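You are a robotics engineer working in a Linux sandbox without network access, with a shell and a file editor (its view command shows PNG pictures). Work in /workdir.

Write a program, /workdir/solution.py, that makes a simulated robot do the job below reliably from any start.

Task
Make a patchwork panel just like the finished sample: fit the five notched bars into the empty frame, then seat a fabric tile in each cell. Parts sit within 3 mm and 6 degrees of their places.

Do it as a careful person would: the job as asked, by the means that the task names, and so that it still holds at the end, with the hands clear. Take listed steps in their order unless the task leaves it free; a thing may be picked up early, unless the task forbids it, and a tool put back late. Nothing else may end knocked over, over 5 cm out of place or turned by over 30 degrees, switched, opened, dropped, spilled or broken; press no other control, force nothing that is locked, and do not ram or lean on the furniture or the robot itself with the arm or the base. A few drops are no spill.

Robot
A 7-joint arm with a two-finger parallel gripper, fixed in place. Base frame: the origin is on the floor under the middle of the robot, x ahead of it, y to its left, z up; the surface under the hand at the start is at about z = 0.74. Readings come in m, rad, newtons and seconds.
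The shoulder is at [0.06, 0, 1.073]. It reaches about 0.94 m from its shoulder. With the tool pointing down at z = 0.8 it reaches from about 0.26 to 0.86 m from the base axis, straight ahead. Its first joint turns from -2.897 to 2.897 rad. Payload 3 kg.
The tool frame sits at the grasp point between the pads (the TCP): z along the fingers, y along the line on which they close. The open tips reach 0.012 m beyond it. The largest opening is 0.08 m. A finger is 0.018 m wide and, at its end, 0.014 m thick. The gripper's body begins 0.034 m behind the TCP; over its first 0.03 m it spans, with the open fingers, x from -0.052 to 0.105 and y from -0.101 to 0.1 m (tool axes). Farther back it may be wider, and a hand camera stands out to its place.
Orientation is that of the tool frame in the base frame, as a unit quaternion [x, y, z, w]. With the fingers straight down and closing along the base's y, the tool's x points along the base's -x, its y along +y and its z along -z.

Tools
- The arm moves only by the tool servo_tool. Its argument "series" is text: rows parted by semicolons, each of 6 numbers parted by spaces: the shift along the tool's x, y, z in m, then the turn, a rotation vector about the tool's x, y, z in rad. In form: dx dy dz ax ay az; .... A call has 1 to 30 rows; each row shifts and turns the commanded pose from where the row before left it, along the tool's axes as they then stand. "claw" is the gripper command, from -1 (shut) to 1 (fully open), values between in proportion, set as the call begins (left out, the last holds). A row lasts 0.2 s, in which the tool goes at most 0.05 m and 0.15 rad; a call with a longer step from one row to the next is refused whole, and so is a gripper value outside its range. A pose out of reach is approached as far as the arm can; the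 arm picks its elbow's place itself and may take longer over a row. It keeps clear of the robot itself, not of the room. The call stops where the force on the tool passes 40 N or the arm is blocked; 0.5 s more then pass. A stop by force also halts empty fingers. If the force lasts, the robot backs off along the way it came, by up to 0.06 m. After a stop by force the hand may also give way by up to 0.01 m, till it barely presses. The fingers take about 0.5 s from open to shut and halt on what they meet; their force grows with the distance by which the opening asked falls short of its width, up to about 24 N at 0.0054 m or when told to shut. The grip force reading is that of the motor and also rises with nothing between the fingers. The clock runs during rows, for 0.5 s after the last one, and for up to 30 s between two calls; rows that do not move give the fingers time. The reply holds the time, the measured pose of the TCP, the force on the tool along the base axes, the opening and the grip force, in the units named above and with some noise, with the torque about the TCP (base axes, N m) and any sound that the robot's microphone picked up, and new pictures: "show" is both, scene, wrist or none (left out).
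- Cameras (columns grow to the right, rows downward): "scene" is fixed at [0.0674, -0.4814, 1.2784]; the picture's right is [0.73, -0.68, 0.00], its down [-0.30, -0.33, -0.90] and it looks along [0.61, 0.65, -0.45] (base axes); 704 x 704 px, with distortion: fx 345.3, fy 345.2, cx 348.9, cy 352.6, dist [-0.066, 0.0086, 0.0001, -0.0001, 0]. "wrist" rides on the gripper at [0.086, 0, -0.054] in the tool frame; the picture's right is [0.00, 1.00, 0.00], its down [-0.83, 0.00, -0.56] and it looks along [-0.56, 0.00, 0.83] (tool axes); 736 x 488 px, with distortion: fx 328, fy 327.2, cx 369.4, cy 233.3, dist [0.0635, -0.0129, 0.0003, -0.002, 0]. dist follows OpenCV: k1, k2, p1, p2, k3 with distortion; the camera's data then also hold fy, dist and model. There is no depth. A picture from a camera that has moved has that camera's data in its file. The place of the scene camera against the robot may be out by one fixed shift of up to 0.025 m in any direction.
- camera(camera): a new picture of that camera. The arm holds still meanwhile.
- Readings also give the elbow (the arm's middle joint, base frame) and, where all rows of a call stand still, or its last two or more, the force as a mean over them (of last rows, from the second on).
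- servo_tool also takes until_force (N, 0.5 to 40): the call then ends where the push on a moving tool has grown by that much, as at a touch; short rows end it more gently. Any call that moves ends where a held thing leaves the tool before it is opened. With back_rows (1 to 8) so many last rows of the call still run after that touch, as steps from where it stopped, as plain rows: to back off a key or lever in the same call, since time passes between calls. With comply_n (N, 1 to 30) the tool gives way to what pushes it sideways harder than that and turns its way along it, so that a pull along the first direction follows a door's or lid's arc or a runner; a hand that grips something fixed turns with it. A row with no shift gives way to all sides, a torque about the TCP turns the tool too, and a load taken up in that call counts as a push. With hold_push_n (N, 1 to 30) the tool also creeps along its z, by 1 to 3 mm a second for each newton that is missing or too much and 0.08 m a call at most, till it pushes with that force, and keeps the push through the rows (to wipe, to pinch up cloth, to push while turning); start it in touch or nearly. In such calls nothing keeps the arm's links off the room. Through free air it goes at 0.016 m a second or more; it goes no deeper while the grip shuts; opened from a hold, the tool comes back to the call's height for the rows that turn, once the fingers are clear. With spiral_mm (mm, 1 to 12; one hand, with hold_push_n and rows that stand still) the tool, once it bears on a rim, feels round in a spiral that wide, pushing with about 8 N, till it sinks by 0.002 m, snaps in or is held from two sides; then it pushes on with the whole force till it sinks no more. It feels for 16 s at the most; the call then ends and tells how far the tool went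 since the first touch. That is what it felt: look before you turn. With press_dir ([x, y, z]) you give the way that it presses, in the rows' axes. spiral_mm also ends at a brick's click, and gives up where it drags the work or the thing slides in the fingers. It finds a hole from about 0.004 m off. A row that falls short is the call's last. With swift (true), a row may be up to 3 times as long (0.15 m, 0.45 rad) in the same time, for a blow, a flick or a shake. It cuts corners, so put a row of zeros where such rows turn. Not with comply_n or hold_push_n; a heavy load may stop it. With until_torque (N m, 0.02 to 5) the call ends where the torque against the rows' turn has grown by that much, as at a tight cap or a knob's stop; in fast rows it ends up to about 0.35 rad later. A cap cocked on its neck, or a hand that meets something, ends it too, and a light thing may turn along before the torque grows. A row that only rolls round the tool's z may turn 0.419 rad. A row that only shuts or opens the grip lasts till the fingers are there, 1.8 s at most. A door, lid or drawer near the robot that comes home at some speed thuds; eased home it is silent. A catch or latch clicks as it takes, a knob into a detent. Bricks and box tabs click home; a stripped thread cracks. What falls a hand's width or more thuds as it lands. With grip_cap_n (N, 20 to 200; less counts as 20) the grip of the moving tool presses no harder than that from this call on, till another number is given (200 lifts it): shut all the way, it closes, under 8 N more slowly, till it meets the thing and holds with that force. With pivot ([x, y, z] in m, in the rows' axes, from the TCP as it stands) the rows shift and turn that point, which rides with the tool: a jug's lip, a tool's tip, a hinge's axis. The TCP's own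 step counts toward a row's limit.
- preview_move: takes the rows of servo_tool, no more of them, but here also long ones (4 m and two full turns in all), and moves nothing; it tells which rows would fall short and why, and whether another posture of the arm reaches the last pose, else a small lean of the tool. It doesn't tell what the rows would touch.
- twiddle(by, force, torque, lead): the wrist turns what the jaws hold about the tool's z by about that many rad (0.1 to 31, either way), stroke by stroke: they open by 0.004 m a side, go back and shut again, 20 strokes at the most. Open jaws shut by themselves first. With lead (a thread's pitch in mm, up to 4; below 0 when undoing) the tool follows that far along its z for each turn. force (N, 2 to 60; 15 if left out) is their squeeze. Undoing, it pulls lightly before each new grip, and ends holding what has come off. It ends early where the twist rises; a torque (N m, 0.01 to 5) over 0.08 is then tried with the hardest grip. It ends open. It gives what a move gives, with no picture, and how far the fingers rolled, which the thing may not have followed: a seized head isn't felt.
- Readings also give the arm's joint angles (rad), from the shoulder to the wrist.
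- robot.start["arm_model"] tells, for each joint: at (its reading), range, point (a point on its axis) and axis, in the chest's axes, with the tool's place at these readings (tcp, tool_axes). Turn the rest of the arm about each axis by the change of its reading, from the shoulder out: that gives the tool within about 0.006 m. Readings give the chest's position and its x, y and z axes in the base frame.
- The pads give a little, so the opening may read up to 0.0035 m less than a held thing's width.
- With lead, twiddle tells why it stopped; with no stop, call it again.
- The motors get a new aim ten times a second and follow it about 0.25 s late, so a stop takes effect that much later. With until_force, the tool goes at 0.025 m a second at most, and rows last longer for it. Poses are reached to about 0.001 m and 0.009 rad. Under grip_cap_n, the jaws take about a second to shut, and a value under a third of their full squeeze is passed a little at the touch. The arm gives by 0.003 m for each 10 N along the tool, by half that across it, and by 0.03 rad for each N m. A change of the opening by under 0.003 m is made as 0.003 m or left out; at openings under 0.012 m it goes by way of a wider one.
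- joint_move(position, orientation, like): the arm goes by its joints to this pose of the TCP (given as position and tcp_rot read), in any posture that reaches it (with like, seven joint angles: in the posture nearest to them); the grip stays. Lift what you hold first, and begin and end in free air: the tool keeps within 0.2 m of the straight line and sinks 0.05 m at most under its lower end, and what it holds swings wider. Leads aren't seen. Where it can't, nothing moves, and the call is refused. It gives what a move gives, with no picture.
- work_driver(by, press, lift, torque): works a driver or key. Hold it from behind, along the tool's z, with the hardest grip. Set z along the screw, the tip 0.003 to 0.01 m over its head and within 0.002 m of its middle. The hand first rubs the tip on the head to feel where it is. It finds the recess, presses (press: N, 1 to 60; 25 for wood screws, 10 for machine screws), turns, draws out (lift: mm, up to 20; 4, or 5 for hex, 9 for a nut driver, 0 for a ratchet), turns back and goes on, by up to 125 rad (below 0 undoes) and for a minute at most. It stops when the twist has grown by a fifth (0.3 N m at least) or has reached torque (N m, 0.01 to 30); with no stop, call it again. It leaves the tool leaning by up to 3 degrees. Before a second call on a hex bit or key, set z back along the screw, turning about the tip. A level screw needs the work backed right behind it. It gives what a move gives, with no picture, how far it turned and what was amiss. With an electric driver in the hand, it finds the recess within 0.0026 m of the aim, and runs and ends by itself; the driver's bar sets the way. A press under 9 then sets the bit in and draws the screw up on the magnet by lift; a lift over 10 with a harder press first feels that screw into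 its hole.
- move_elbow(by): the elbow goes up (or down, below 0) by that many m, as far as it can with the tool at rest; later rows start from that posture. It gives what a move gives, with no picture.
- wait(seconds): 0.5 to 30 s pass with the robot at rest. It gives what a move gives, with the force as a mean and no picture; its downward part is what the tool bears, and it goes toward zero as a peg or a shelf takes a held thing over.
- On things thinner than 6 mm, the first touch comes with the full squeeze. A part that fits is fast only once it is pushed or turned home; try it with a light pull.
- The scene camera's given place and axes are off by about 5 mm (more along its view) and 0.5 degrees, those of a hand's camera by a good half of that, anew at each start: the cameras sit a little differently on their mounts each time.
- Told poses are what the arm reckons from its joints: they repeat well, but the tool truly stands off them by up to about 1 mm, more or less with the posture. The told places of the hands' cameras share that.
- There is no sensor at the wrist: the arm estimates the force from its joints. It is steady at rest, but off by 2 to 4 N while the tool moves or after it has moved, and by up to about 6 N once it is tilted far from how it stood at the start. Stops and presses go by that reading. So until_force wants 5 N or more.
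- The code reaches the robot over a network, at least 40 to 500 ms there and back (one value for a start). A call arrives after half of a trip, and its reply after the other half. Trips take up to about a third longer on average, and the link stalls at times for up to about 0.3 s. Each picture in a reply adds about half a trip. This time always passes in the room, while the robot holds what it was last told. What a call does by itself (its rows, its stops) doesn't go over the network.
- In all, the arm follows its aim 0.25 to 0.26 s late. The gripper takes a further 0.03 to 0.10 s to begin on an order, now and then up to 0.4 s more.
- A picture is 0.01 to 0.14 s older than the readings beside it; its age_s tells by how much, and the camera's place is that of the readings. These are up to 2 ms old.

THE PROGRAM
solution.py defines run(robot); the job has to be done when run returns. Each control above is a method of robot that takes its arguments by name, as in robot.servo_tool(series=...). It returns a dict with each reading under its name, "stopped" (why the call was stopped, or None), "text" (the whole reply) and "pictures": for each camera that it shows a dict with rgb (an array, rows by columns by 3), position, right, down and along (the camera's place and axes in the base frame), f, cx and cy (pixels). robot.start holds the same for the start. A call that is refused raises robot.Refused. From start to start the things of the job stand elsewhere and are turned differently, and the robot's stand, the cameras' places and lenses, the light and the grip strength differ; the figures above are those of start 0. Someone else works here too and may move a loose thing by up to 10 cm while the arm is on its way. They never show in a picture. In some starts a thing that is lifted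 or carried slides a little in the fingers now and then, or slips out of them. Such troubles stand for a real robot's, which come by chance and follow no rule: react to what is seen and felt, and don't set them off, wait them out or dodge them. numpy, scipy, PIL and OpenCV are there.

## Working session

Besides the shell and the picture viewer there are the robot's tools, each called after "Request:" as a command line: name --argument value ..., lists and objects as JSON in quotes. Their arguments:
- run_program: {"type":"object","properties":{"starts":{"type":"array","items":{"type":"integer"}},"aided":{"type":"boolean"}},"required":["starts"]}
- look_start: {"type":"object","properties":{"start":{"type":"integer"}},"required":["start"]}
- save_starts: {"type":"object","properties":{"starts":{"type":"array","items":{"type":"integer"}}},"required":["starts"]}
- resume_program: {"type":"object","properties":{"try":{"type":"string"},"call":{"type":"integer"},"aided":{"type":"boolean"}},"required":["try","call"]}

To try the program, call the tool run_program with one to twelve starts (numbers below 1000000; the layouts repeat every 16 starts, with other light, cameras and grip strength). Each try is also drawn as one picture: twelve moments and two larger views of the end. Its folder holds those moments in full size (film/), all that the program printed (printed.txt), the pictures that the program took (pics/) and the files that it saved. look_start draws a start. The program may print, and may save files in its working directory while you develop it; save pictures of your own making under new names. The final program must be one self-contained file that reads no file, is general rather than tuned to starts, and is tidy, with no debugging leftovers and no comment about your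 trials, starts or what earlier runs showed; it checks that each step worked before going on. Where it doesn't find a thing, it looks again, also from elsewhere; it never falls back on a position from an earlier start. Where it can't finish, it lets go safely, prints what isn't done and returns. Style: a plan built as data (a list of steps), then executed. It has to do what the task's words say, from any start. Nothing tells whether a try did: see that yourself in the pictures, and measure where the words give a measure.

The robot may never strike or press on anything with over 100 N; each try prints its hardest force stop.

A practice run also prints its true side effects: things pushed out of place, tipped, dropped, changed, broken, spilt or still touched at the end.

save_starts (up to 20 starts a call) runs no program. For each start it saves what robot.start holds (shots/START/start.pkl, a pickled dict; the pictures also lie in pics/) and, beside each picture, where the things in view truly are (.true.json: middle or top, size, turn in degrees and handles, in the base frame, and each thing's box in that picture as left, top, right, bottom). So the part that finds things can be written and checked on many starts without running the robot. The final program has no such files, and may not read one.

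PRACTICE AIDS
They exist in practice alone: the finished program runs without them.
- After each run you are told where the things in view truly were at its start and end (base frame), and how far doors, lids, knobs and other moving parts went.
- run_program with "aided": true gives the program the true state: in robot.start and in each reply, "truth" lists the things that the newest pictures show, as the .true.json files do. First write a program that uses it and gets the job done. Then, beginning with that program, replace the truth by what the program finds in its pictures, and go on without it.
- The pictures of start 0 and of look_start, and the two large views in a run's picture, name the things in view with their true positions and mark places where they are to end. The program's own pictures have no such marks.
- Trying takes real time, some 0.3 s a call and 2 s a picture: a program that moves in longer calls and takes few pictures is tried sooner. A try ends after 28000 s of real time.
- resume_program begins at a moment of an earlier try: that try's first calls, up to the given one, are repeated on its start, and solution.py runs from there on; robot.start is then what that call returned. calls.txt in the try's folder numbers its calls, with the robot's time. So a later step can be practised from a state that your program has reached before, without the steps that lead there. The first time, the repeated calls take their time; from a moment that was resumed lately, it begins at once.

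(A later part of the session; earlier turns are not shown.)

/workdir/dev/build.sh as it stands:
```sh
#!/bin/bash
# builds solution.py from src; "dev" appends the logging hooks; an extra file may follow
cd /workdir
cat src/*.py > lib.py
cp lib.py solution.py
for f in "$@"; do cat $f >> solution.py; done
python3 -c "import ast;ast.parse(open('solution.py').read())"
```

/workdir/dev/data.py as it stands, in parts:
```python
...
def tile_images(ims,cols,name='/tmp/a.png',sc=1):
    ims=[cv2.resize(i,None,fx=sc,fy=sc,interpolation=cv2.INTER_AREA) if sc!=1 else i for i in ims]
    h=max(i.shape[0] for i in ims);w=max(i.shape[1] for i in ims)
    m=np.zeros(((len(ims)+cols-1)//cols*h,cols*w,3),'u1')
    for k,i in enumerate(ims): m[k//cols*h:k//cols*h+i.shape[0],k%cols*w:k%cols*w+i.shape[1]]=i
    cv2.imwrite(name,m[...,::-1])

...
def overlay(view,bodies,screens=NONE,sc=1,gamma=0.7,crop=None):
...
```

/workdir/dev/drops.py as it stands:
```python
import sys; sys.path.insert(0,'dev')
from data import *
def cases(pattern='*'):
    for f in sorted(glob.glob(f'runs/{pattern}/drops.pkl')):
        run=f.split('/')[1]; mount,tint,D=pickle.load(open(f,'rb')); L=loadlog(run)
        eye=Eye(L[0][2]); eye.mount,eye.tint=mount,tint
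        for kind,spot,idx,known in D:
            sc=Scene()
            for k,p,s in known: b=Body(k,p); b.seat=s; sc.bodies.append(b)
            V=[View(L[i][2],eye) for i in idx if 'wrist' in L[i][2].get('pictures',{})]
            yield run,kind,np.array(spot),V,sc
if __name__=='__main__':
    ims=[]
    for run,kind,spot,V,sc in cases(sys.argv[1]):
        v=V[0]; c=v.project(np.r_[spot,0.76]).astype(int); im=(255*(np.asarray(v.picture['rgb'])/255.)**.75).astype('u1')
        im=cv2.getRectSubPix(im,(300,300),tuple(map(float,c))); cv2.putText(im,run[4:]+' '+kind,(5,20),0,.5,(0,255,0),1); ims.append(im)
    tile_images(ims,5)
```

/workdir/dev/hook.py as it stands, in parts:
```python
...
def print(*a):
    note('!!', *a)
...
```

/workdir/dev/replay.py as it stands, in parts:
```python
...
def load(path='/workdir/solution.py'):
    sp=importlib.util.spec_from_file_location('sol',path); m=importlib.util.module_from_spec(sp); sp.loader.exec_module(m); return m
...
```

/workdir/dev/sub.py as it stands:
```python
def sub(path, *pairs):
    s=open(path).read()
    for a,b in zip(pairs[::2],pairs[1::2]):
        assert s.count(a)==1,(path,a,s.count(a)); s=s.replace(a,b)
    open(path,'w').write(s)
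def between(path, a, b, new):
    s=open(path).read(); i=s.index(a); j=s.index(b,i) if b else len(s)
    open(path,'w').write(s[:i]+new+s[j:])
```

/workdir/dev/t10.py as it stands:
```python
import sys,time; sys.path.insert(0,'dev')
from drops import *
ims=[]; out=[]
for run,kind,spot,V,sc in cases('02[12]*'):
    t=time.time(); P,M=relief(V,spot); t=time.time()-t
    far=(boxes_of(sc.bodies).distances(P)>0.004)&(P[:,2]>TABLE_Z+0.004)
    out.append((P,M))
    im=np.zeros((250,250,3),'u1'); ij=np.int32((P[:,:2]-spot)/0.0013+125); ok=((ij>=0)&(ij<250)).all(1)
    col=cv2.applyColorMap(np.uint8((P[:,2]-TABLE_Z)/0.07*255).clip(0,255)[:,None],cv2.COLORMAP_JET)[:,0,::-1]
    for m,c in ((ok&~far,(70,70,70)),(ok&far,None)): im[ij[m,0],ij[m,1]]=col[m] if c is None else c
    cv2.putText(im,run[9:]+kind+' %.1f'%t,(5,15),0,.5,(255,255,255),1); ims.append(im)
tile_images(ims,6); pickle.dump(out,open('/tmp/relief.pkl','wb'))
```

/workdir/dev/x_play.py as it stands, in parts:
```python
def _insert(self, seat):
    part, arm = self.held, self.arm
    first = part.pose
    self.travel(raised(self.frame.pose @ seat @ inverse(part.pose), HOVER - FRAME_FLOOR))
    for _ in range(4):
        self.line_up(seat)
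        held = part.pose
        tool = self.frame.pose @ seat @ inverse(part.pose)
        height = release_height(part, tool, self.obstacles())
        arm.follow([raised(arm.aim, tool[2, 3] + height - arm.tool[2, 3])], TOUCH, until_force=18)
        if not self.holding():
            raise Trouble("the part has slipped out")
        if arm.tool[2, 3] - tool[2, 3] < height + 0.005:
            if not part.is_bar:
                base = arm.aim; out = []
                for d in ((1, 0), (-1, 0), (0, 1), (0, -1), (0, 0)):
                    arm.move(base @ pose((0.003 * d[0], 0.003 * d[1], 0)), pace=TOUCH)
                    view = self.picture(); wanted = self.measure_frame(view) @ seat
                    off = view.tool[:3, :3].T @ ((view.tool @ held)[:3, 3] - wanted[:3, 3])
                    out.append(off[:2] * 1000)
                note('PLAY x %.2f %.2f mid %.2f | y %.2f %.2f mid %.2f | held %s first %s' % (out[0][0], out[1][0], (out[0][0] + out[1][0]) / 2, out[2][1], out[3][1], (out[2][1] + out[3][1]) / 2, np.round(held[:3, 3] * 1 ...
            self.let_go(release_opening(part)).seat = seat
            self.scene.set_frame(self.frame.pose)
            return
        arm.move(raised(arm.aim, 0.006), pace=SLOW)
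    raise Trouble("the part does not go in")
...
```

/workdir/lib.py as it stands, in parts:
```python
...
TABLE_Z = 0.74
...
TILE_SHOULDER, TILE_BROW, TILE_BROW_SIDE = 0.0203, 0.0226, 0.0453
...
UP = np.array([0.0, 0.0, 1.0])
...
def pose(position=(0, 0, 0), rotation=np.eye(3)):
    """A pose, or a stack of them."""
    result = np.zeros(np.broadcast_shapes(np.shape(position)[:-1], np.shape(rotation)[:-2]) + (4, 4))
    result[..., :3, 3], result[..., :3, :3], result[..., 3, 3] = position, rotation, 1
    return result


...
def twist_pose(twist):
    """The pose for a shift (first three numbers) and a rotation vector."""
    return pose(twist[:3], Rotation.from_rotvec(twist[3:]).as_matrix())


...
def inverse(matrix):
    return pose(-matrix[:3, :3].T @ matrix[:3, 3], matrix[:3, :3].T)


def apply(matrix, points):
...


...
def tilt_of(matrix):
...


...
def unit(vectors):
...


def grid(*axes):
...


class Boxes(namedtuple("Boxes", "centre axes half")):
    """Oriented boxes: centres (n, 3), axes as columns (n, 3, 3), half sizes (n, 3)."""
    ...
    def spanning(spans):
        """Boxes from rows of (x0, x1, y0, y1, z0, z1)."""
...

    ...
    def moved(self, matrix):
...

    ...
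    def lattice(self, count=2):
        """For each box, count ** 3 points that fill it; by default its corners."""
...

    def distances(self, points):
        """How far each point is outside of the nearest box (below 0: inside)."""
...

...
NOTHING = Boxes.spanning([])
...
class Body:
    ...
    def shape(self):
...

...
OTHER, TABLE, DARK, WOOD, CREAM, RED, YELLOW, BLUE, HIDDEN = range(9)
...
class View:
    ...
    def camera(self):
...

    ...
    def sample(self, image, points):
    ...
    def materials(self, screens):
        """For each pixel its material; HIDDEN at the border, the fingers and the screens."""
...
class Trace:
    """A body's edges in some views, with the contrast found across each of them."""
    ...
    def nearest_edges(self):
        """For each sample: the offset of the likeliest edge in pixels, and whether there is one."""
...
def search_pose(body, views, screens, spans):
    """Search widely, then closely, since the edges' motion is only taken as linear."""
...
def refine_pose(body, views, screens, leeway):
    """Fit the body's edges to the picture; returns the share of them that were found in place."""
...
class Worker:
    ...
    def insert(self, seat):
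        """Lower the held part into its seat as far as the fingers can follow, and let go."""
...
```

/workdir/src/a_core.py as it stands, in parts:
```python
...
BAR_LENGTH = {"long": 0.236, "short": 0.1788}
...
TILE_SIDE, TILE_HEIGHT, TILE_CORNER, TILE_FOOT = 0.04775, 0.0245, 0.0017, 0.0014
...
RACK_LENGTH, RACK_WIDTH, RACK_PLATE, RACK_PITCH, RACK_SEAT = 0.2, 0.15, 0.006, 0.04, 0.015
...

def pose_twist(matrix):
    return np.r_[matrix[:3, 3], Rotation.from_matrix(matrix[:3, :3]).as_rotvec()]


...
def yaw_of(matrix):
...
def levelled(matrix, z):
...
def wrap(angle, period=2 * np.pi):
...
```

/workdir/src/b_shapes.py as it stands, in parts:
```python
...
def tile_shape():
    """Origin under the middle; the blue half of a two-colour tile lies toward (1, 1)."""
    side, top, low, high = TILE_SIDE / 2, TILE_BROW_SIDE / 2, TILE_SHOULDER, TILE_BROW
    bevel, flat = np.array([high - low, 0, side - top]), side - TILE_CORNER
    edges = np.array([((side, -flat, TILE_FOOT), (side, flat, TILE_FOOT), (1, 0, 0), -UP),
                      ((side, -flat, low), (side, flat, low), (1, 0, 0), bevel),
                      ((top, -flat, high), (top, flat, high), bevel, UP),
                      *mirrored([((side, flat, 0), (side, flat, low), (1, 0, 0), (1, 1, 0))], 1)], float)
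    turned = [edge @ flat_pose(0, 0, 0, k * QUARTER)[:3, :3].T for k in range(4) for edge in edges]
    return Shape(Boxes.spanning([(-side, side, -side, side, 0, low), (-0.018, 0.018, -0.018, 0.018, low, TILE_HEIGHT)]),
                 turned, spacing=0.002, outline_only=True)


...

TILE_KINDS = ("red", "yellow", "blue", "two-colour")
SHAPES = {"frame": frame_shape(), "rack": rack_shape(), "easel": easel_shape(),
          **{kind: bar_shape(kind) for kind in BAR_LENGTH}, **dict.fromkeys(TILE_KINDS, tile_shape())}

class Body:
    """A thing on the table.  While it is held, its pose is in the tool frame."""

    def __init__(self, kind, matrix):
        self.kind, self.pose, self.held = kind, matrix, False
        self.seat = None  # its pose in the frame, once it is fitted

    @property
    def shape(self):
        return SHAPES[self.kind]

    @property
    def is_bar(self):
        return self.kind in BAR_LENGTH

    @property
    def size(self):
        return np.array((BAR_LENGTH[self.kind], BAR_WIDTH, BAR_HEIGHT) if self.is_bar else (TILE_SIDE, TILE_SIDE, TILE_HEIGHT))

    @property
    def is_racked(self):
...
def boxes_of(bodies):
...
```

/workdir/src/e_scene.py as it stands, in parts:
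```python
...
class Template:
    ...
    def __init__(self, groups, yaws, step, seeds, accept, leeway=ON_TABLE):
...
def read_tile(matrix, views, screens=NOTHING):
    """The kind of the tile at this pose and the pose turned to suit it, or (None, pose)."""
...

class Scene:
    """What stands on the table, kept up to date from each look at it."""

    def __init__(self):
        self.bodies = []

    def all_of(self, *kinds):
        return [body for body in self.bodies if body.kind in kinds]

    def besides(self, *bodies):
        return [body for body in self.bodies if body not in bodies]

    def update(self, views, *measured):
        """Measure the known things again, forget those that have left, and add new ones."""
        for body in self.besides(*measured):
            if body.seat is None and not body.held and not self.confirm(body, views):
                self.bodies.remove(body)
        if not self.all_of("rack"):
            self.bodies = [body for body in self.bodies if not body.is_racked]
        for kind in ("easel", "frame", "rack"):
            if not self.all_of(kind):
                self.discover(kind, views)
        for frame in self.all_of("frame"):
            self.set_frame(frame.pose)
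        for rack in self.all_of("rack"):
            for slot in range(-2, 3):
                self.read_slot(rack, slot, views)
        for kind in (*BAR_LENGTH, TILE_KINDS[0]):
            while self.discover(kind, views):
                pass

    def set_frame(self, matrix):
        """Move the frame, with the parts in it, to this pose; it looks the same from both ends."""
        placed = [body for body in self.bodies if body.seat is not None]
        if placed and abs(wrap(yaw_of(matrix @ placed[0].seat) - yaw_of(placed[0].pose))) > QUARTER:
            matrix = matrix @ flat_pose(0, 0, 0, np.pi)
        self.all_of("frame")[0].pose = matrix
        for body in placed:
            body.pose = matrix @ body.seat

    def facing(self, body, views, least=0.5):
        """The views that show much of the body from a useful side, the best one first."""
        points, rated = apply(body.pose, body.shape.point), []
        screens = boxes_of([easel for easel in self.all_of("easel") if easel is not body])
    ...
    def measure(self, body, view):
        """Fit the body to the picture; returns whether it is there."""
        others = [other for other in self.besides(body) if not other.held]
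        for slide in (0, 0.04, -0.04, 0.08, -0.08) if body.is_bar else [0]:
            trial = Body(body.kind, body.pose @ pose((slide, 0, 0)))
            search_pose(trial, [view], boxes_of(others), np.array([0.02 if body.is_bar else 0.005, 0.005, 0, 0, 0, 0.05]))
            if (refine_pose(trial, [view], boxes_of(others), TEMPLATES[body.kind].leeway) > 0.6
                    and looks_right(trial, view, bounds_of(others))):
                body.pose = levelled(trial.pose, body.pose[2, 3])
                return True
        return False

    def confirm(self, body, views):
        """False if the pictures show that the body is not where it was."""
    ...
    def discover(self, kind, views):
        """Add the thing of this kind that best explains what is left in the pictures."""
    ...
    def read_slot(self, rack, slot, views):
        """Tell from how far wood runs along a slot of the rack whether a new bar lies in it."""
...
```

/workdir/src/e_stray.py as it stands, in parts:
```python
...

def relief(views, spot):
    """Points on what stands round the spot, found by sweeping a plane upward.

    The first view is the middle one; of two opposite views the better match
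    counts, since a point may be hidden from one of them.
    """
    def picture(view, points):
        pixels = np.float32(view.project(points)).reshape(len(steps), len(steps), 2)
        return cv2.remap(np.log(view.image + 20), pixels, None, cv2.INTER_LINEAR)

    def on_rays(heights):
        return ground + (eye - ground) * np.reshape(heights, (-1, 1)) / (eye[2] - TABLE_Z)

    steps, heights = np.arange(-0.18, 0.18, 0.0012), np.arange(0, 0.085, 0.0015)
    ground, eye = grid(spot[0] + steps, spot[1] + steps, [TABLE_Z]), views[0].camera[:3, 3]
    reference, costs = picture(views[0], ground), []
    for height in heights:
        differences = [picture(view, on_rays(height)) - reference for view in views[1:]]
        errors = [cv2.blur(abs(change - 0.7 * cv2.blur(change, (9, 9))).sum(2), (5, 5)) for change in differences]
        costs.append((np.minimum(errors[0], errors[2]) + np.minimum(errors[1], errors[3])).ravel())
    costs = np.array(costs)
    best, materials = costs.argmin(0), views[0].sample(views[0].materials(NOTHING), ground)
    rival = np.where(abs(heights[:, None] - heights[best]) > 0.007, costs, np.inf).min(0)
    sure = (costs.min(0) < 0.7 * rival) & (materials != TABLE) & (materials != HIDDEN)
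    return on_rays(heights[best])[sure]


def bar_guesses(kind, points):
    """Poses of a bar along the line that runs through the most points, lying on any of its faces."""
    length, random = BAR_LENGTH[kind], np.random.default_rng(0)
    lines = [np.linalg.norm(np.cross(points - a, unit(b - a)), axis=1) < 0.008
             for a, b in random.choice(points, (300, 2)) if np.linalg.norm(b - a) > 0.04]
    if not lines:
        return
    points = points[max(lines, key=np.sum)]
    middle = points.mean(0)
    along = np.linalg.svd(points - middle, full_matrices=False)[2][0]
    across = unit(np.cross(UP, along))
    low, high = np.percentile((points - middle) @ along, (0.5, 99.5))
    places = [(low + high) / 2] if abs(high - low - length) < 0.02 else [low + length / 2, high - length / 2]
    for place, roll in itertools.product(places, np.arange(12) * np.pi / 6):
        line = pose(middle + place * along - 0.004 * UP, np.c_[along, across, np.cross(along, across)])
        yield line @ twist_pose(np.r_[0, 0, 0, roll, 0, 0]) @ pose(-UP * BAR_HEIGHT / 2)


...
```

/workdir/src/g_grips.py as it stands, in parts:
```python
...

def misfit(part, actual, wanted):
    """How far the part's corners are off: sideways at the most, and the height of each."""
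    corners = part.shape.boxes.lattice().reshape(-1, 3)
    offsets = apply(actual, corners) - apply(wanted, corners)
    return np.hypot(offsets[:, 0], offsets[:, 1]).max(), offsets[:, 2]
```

```bash
cd /workdir && python3 - <<'E'
import sys; sys.path.insert(0,'/workdir/dev')
from sub import *
between('src/e_stray.py','def bar_guesses',None,'''def rolled(angle):
    return twist_pose(np.array([0, 0, 0, angle, 0, 0]))


def bar_guesses(bar, points):
    """Poses for the bar's middle on the line that runs through the most points, at any roll."""
    length, random = bar.size[0], np.random.default_rng(0)
    lines = [np.linalg.norm(np.cross(points - a, unit(b - a)), axis=1) < 0.008 for a, b in random.choice(points, (300, 2))]
    points = points[max(lines, key=lambda line: line.sum() * (not line.all()))]
    middle = points.mean(0)
    along = np.linalg.svd(points - middle, full_matrices=False)[2][0]
    across = unit(np.cross(UP, along))
    low, high = np.percentile((points - middle) @ along, (0.5, 99.5))
    places = [(low + high) / 2] if abs(high - low - length) < 0.02 else [low + length / 2, high - length / 2]
    return [pose(middle + place * along - 0.004 * UP, np.c_[along, across, np.cross(along, across)]) @ rolled(roll)
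            for place in places for roll in np.radians(range(0, 360, 30))]


def tile_guesses(tile, points, eye):
    """Poses for the tile's middle that lay its surface through the densest clump of points, top toward the eye."""
    block, points = Boxes.spanning(np.outer(tile.size, (-0.5, 0.5))), points[::1 + len(points) // 1000]
    points = points[max((np.linalg.norm(points - point, axis=1) < 0.045 for point in points), key=np.sum)]
    found, kept = [], []
    for turn in Rotation.from_euler("ZY", grid(range(0, 360, 30), (10, 50, 80)), degrees=True).as_matrix():
        start = pose(np.median(points, 0) - 0.6 * UP * (abs(turn[2]) @ block.half[0]), turn)
        fit = least_squares(lambda twist: block.moved(start @ twist_pose(twist)).distances(points), np.zeros(6),
                            x_scale=np.repeat((0.01, 0.3), 3), loss="cauchy", f_scale=0.0015, max_nfev=25)
        found.append((fit.cost, start @ twist_pose(fit.x)))
    for _, matrix in sorted(found, key=lambda item: item[0]):
        if all(abs(block.moved(other).distances(block.moved(matrix).lattice()[0])).max() > 0.004 for other in kept):
            kept.append(matrix if apply(inverse(matrix), eye)[2] > 0 else matrix @ rolled(np.pi))
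    return kept[:8]


def locate(kind, points, views, screens):
    """A part of this kind that explains the points and the pictures, however it lies, or None."""
    points = points[(screens.distances(points) > 0.005) & (points[:, 2] > TABLE_Z + 0.004)]
    if len(points) < LEAST_POINTS:
        return None
    part, rated = Body(kind, np.eye(4)), []
    spans = np.array([0.015, 0.004, 0.004, 0.25, 0.03, 0.03] if part.is_bar else [0.003] * 3 + [0.07] * 3)
    for guess in bar_guesses(part, points) if part.is_bar else tile_guesses(part, points, views[0].camera[:3, 3]):
        part.pose = guess @ inverse(part.middle)
        evidence, share = search_pose(part, views, screens, spans), refine_pose(part, views, screens, spans)
        if share > 0.65 and np.sum(boxes_of([part]).distances(points) < 0.004) > LEAST_POINTS:
            rated.append((evidence * share ** 4, part.pose))
    if not rated:
        return None
    part.pose = max(rated, key=lambda item: item[0])[1]
    face = apply(part.pose, grid(*[np.linspace(-0.016, 0.016, 9)] * 2, [TILE_BROW]))
    if not part.is_bar and np.isin([view.sample(view.materials(NOTHING), face) for view in views], (RED, YELLOW, BLUE)).mean() < 0.15:
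        part.pose = part.pose @ part.middle @ rolled(np.pi) @ inverse(part.middle)
    return part


''')
sub('src/e_stray.py','def relief(','LEAST_POINTS = 150\n\n\ndef relief(')
sub('src/b_shapes.py','''    @property
    def is_racked''','''    @property
    def middle(self):
        return pose(UP * self.size / 2)

    @property
    def is_racked''')
E
dev/build.sh; cat > dev/t11.py <<'E'
import sys,time; sys.path.insert(0,'dev')
from drops import *
ims=[]; R=pickle.load(open('/tmp/relief.pkl','rb')); which=eval(sys.argv[1])
for n,((run,kind,spot,V,sc),(P,M)) in enumerate(zip(cases('02[12]*'),R)):
    if n not in which: continue
    found=[]; t=time.time()
    while len(found)<3:
        b=locate(kind,P,V,boxes_of(sc.bodies+found))
        if not b: break
        found.append(b)
    print(n,run,kind,'%.1fs'%(time.time()-t),' | '.join('%s tilt%.0f'%((b.pose@b.middle)[:3,3].round(3),np.degrees(tilt_of(b.pose))) for b in found))
    if found: im=overlay(V[0],found,boxes_of(sc.bodies),sc=1,crop=10); cv2.putText(im,str(n),(5,20),0,.7,(0,255,0),2); ims.append(im)
tile_images(ims,6,name=sys.argv[2])
E
OMP_NUM_THREADS=1 python3 dev/t11.py '[11,12,13,14,15,16]' /tmp/b.png > /tmp/o2 2>&1 & OMP_NUM_THREADS=1 python3 dev/t11.py '[0,1,2,3,4,5,6,7,8,9,10,17]' /tmp/a.png; wait; cat /tmp/o2
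```

```text
0 021_start28 blue 6.2s [0.481 0.084 0.777] tilt0
1 021_start28 two-colour 5.4s [ 0.498 -0.039  0.779] tilt33
2 021_start28 yellow 9.3s [0.481 0.084 0.777] tilt1 | [0.591 0.131 0.764] tilt38
3 021_start28 red 1.8s [0.692 0.274 0.769] tilt35
4 021_start29 blue 4.8s [0.685 0.041 0.776] tilt1
5 021_start29 two-colour 8.2s [0.565 0.005 0.784] tilt19 | [0.685 0.041 0.776] tilt1
6 021_start30 blue 7.1s [ 0.753 -0.114  0.776] tilt0
7 021_start30 two-colour 11.2s [ 0.682 -0.01   0.784] tilt22 | [ 0.753 -0.114  0.776] tilt1
8 021_start30 yellow 10.4s [ 0.749 -0.114  0.777] tilt1 | [ 0.672 -0.207  0.769] tilt39 | [ 0.665 -0.036  0.775] tilt24
9 021_start30 red 6.7s [0.65  0.189 0.77 ] tilt24
10 021_start30 two-colour 11.4s [ 0.75  -0.114  0.777] tilt1 | [0.885 0.057 0.763] tilt148 | [ 0.666 -0.036  0.775] tilt26
17 022_start29 red 2.8s [0.672 0.533 0.754] tilt177
11 022_start19 short 21.7s [0.693 0.357 0.762] tilt91
12 022_start19 short 29.8s [0.688 0.118 0.771] tilt0
13 022_start28 short 21.0s [0.724 0.293 0.765] tilt90
14 022_start29 short 29.1s [0.703 0.299 0.767] tilt167
15 022_start29 short 21.3s [0.651 0.035 0.771] tilt0
16 022_start29 short 42.4s [ 0.515 -0.054  0.767] tilt14 | [0.651 0.035 0.77 ] tilt1
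```

```bash
cd /workdir && cat > dev/t12.py <<'E'
import sys,time; sys.path.insert(0,'dev')
from drops import *
R=pickle.load(open('/tmp/relief.pkl','rb')); which=eval(sys.argv[1]); ims=[]
for n,((run,kind,spot,V,sc),(P,M)) in enumerate(zip(cases('02[12]*'),R)):
    if n not in which: continue
    O=boxes_of(sc.bodies); P=P[(O.distances(P)>0.005)&(P[:,2]>TABLE_Z+0.004)]; part=Body(kind,np.eye(4)); spans=np.array([0.015, 0.004, 0.004, 0.25, 0.03, 0.03]); rr=[]
    for g in bar_guesses(part,P):
        part.pose=g@inverse(part.middle); e=search_pose(part,V,O,spans); s=refine_pose(part,V,O,spans)
        t=Trace(part,V,O,lambda j:2); o,f=t.nearest_edges(); ok=f&(abs(o)<1)
        rr.append((e*s**4,e,s,ok.sum(),len(ok),(t.weight*ok).sum()/t.weight.sum(),part.pose,np.degrees(tilt_of(g))))
    rr.sort(key=lambda r:-r[0])
    for r in rr[:8]: print(n,'%.0f e%.0f s%.2f %d/%d ws%.2f'%r[:6],(r[6]@part.middle)[:3,3].round(3),'tilt %.0f from %.0f'%(np.degrees(tilt_of(r[6])),r[7]))
    for r in (rr[0],next(r for r in rr if tilt_of(r[6])<1)): ims.append(overlay(V[0],[Body(kind,r[6])],O,sc=2,crop=30))
tile_images(ims,6)
E
python3 dev/t12.py '[14,15]'
```

```text
14 38 e97 s0.79 559/715 ws0.68 [0.703 0.299 0.767] tilt 167 from 147
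14 33 e47 s0.92 537/584 ws0.82 [0.705 0.299 0.766] tilt 14 from 13
14 33 e89 s0.78 557/714 ws0.68 [0.703 0.299 0.767] tilt 167 from 147
14 32 e88 s0.78 556/714 ws0.68 [0.703 0.299 0.767] tilt 167 from 167
14 12 e70 s0.64 422/692 ws0.51 [0.664 0.297 0.776] tilt 167 from 167
14 12 e69 s0.64 449/717 ws0.53 [0.668 0.297 0.775] tilt 167 from 147
14 8 e30 s0.72 404/562 ws0.57 [0.658 0.296 0.777] tilt 14 from 13
14 6 e87 s0.51 461/913 ws0.43 [0.667 0.298 0.775] tilt 161 from 147
15 42 e84 s0.84 450/535 ws0.78 [0.651 0.035 0.771] tilt 0 from 0
15 26 e105 s0.71 450/636 ws0.66 [0.651 0.035 0.771] tilt 180 from 150
15 26 e100 s0.71 457/640 ws0.66 [0.651 0.035 0.771] tilt 179 from 180
15 17 e65 s0.71 395/554 ws0.60 [0.636 0.006 0.771] tilt 0 from 0
15 14 e115 s0.59 419/703 ws0.59 [0.651 0.035 0.771] tilt 173 from 150
15 12 e79 s0.62 382/626 ws0.53 [0.636 0.006 0.772] tilt 180 from 150
15 9 e77 s0.59 362/622 ws0.49 [0.633 0.    0.771] tilt 180 from 180
15 7 e85 s0.53 353/681 ws0.51 [0.636 0.005 0.772] tilt 174 from 150
```

```bash
cd /workdir && python3 - <<'E'
import sys; sys.path.insert(0,'/workdir/dev')
from sub import *
sub('src/e_stray.py','''        evidence, share = search_pose(part, views, screens, spans), refine_pose(part, views, screens, spans)
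        if share > 0.65 and np.sum(boxes_of([part]).distances(points) < 0.004) > LEAST_POINTS:
            rated.append((evidence * share ** 4, part.pose))
''','''        search_pose(part, views, screens, spans)
        share, explained = refine_pose(part, views, screens, spans), np.sum(boxes_of([part]).distances(points) < 0.004)
        if share > 0.65 and explained > LEAST_POINTS:
            rated.append((explained * share ** 3, part.pose))
''')
E
dev/build.sh; sed -i 's/while len(found)<3/while len(found)<int(sys.argv[3])/' dev/t11.py
OMP_NUM_THREADS=1 python3 dev/t11.py '[11,12,13,14,15,16]' /tmp/b.png 1 > /tmp/o2 2>&1 & OMP_NUM_THREADS=1 python3 dev/t11.py '[0,1,2,3,4,5,6,7,8,9,10,17]' /tmp/a.png 3; wait; cat /tmp/o2; python3 -c "
import cv2,numpy as np
a,b=cv2.imread('/tmp/a.png'),cv2.imread('/tmp/b.png'); w=max(a.shape[1],b.shape[1]); cv2.imwrite('/tmp/a.png',np.vstack([np.pad(i,((0,0),(0,w-i.shape[1]),(0,0))) for i in (a,b)]))"
```

```text
0 021_start28 blue 6.3s [0.481 0.084 0.777] tilt0
1 021_start28 two-colour 5.1s [ 0.498 -0.039  0.779] tilt33
2 021_start28 yellow 9.4s [0.481 0.084 0.777] tilt1 | [0.591 0.131 0.764] tilt38
3 021_start28 red 2.1s [0.692 0.274 0.769] tilt35
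4 021_start29 blue 5.3s [0.685 0.041 0.776] tilt1
5 021_start29 two-colour 8.9s [0.565 0.005 0.784] tilt19 | [0.685 0.041 0.776] tilt1
6 021_start30 blue 7.1s [ 0.753 -0.114  0.776] tilt0
7 021_start30 two-colour 11.3s [ 0.682 -0.01   0.784] tilt22 | [ 0.753 -0.114  0.776] tilt1
8 021_start30 yellow 10.3s [ 0.749 -0.114  0.777] tilt1 | [ 0.672 -0.207  0.769] tilt39 | [ 0.665 -0.036  0.775] tilt24
9 021_start30 red 6.7s [0.65  0.189 0.77 ] tilt24
10 021_start30 two-colour 11.6s [ 0.75  -0.114  0.777] tilt1 | [0.885 0.057 0.763] tilt148 | [ 0.666 -0.036  0.775] tilt26
17 022_start29 red 3.3s [0.672 0.533 0.754] tilt177
11 022_start19 short 8.8s [0.693 0.357 0.762] tilt88
12 022_start19 short 15.6s [0.688 0.118 0.771] tilt0
13 022_start28 short 8.1s [0.724 0.293 0.765] tilt90
14 022_start29 short 15.8s [0.705 0.299 0.766] tilt14
15 022_start29 short 15.1s [0.651 0.035 0.771] tilt0
16 022_start29 short 13.7s [ 0.515 -0.054  0.767] tilt14
```

View /tmp/a.png

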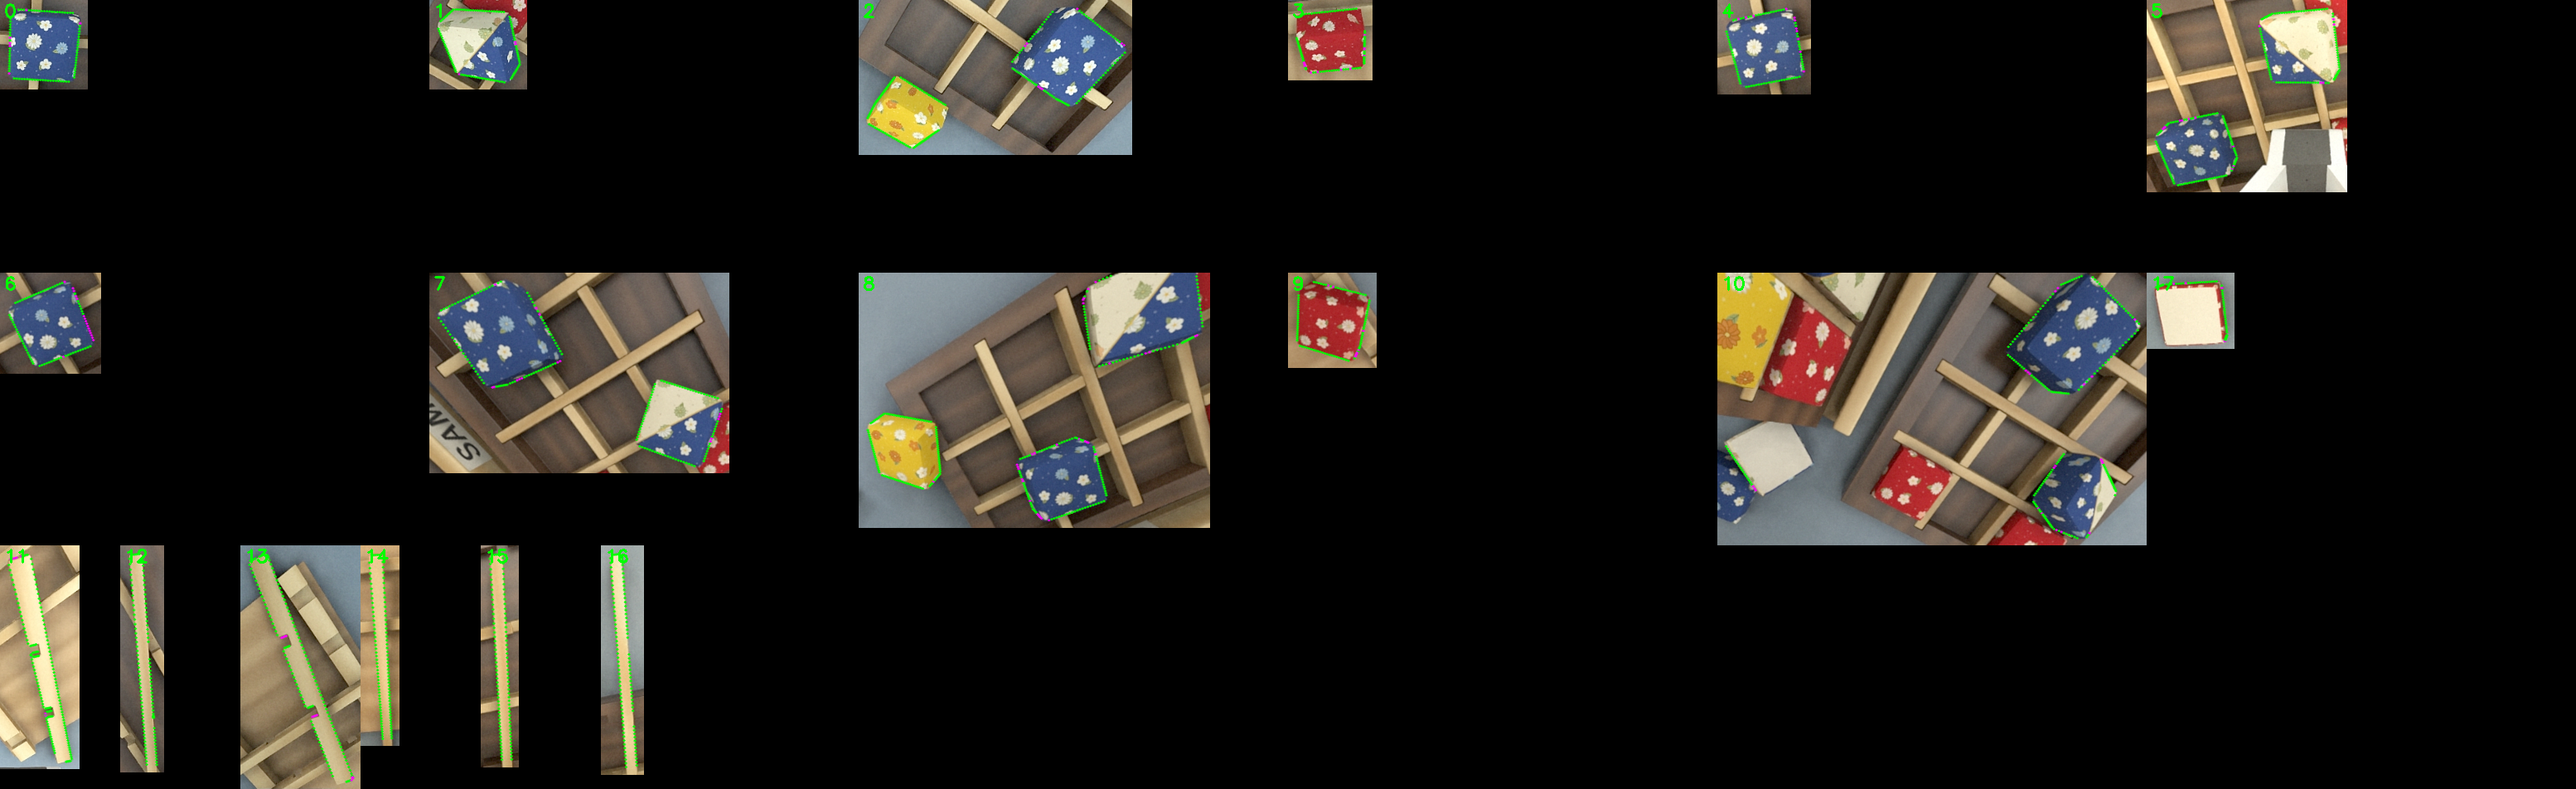

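```bash
cd /workdir && cp -r src bak/src_022
python3 - <<'E'
import sys; sys.path.insert(0,'/workdir/dev')
from sub import *
sub('src/b_shapes.py','''[(-side, side, -side, side, 0, low), (-0.018, 0.018, -0.018, 0.018, low, TILE_HEIGHT)]''','''[(-side, side, -side, side, TILE_FOOT, low), (-0.018, 0.018, -0.018, 0.018, 0, TILE_HEIGHT)]''',
'''        self.seat = None  # its pose in the frame, once it is fitted
''','''        self.seat = None  # its pose in the frame, once it is fitted
        self.is_astray = False  # it has fallen, and lies overturned or on something else
''','''TILE_KINDS = ("red", "yellow", "blue", "two-colour")
''','''TILE_KINDS = ("red", "yellow", "blue", "two-colour")
PART_KINDS = (*BAR_LENGTH, *TILE_KINDS)
''')
sub('src/e_stray.py','''def rolled(angle):
    return twist_pose(np.array([0, 0, 0, angle, 0, 0]))


''','')
between('src/e_stray.py','    face = apply(part.pose',None,'''    if not part.is_bar:
        top, part.pose = read_tile(part.pose, views)
        part.kind = top or kind
        if not top:
            part.pose = part.pose @ part.middle @ rolled(np.pi) @ inverse(part.middle)
    return part


''')
sub('src/a_core.py','''def pose_twist(matrix):''','''def rolled(angle):
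    return twist_pose(np.array([0, 0, 0, angle, 0, 0]))


def pose_twist(matrix):''')
s=open('src/e_scene.py').read(); i=s.index('class Scene:')
open('src/e_find.py','w').write(s[:i]); open('src/e_table.py','w').write('# ------------------------------------------------------------ the work table\n\n'+s[i:])
import os; os.remove('src/e_scene.py')
between('src/e_table.py','    def __init__(self):','    def set_frame','''    def __init__(self):
        self.bodies, self.last_seen = [], {}

    def all_of(self, *kinds):
        return [body for body in self.bodies if body.kind in kinds]

    def besides(self, *bodies):
        return [body for body in self.bodies if body not in bodies]

    def forget(self, body):
        self.bodies.remove(body)
        self.last_seen[body.kind] = body.xy

    def update(self, views, *measured):
        self.revise(views, *measured)
        self.add_upright_parts(views)

    def revise(self, views, *measured):
        """Measure the known things again, forget those that have left, and find the large ones."""
        for body in self.besides(*measured):
            if body.seat is None and not body.held and not self.confirm(body, views):
                self.forget(body)
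        for kind in ("easel", "frame", "rack"):
            if not self.all_of(kind):
                if kind == "rack":
                    self.bodies = [body for body in self.bodies if not body.is_racked]
                self.discover(kind, views)
        for frame in self.all_of("frame"):
            self.set_frame(frame.pose)

    def add_upright_parts(self, views):
        for rack in self.all_of("rack"):
            for slot in range(-2, 3):
                self.read_slot(rack, slot, views)
        for kind in (*BAR_LENGTH, TILE_KINDS[0]):
            while self.discover(kind, views):
                pass

    def add_any_part(self, kind, points, views):
        """Add a part of this kind that shows in the relief, however it lies."""
        part = locate(kind, points, views, boxes_of(self.bodies))
        if part:
            in_rack = part.is_bar and any(abs(wrap(yaw_of(part.pose) - yaw_of(rack.pose), np.pi)) < 0.03 and
                                          np.linalg.norm(part.xy - rack.xy) < RACK_LENGTH / 2 for rack in self.all_of("rack"))
            level = levelled(part.pose, TABLE_Z + in_rack * RACK_SEAT)
            part.is_astray = tilt_of(part.pose) > 0.15 or abs(misfit(part, part.pose, level)[1]).max() > 0.003
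            part.pose = part.pose if part.is_astray else level
            self.bodies.append(part)

''')
sub('src/e_table.py','''        others = [other for other in self.besides(body) if not other.held]
        for slide''','''        others = [other for other in self.besides(body) if not other.held]
        if body.is_astray:
            trial = Body(body.kind, body.pose)
            search_pose(trial, [view], boxes_of(others), np.repeat([0.002, 0.02], 3))
            return refine_pose(trial, [view], boxes_of(others), np.repeat([0.002, 0.03], 3)) > 0.6
        for slide''')
s=open('src/g_grips.py').read(); i=s.index('def misfit(')
open('src/g_grips.py','w').write(s[:i]); open('src/b_shapes.py','a').write(s[i:])
E
cat src/g_grips.py | tail -15; tail -20 src/b_shapes.py; cat dev/t7.py
```

```text
                                          popsize=population, maxiter=8 * population, seed=seed, polish=False)
            found.append((best.fun, free_grip(part, *footing, best.x)[0]))
        least, grip = min(found, key=lambda item: item[0])
        if least < 10:
            return grip
    return None


def release_height(part, tool, obstacles):
    """How far above the tool's pose the fingers have room to open."""
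    boxes = hand_boxes(release_opening(part))
    return next((height for height in np.arange(0, 0.03, 0.0005)
                 if clearance([raised(tool, height)], boxes, obstacles) > 0.0008), 0.03)



    @property
    def xy(self):
        return self.pose[:2, 3]

    def pose_in(self, view):
        return view.tool @ self.pose if self.held else self.pose


def boxes_of(bodies):
    return Boxes.joined([body.shape.boxes.moved(body.pose) for body in bodies if not body.held])


def misfit(part, actual, wanted):
    """How far the part's corners are off: sideways at the most, and the height of each."""
    corners = part.shape.boxes.lattice().reshape(-1, 3)
    offsets = apply(actual, corners) - apply(wanted, corners)
    return np.hypot(offsets[:, 0], offsets[:, 1]).max(), offsets[:, 2]


# which grips the planner picks, on the layouts
import sys,time; sys.path.insert(0,'dev')
from layouts import *
for s,B in [(int(s),layouts()[int(s)]) for s in sys.argv[1:]]:
    o=[]; t0=time.time(); ex=[]
    for b in sorted(B,key=lambda b:(not b.is_bar,np.hypot(*(b.xy-(.06,0))))):
        if b.kind in ('frame','easel','rack'): continue
        ob=boxes_of([c for c in B if c is not b and not (c.kind==b.kind and np.hypot(*(c.xy-(.06,0)))<np.hypot(*(b.xy-(.06,0)))) and not (c.is_bar and not b.is_bar)])
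        if any(not shortfall(b,g,ob) for G in fitting_grips(b) for g in G): continue
        k,g=0,fetching_grip(b,ob)
        if g: e=np.degrees(Rotation.from_matrix((g.before@DOWN)[:3,:3]).as_euler('ZYX')); tip=apply(g.before,[0,0,.012])*1000
        o.append('%s r%.3f '%(b.kind,np.hypot(*(b.xy-(.06,0))))+('NONE' if g is None else '#%d tip%s o%.0f s%.0f l%.0f r%.0f t%.0f'%(k,tip.round(),g.opening*1000,wrap(e[0],90),e[1],e[2],np.degrees(to_polar(b.pose@g.before)[3]))))
    print(s,' | '.join(o),'%.1fs'%(time.time()-t0))
```

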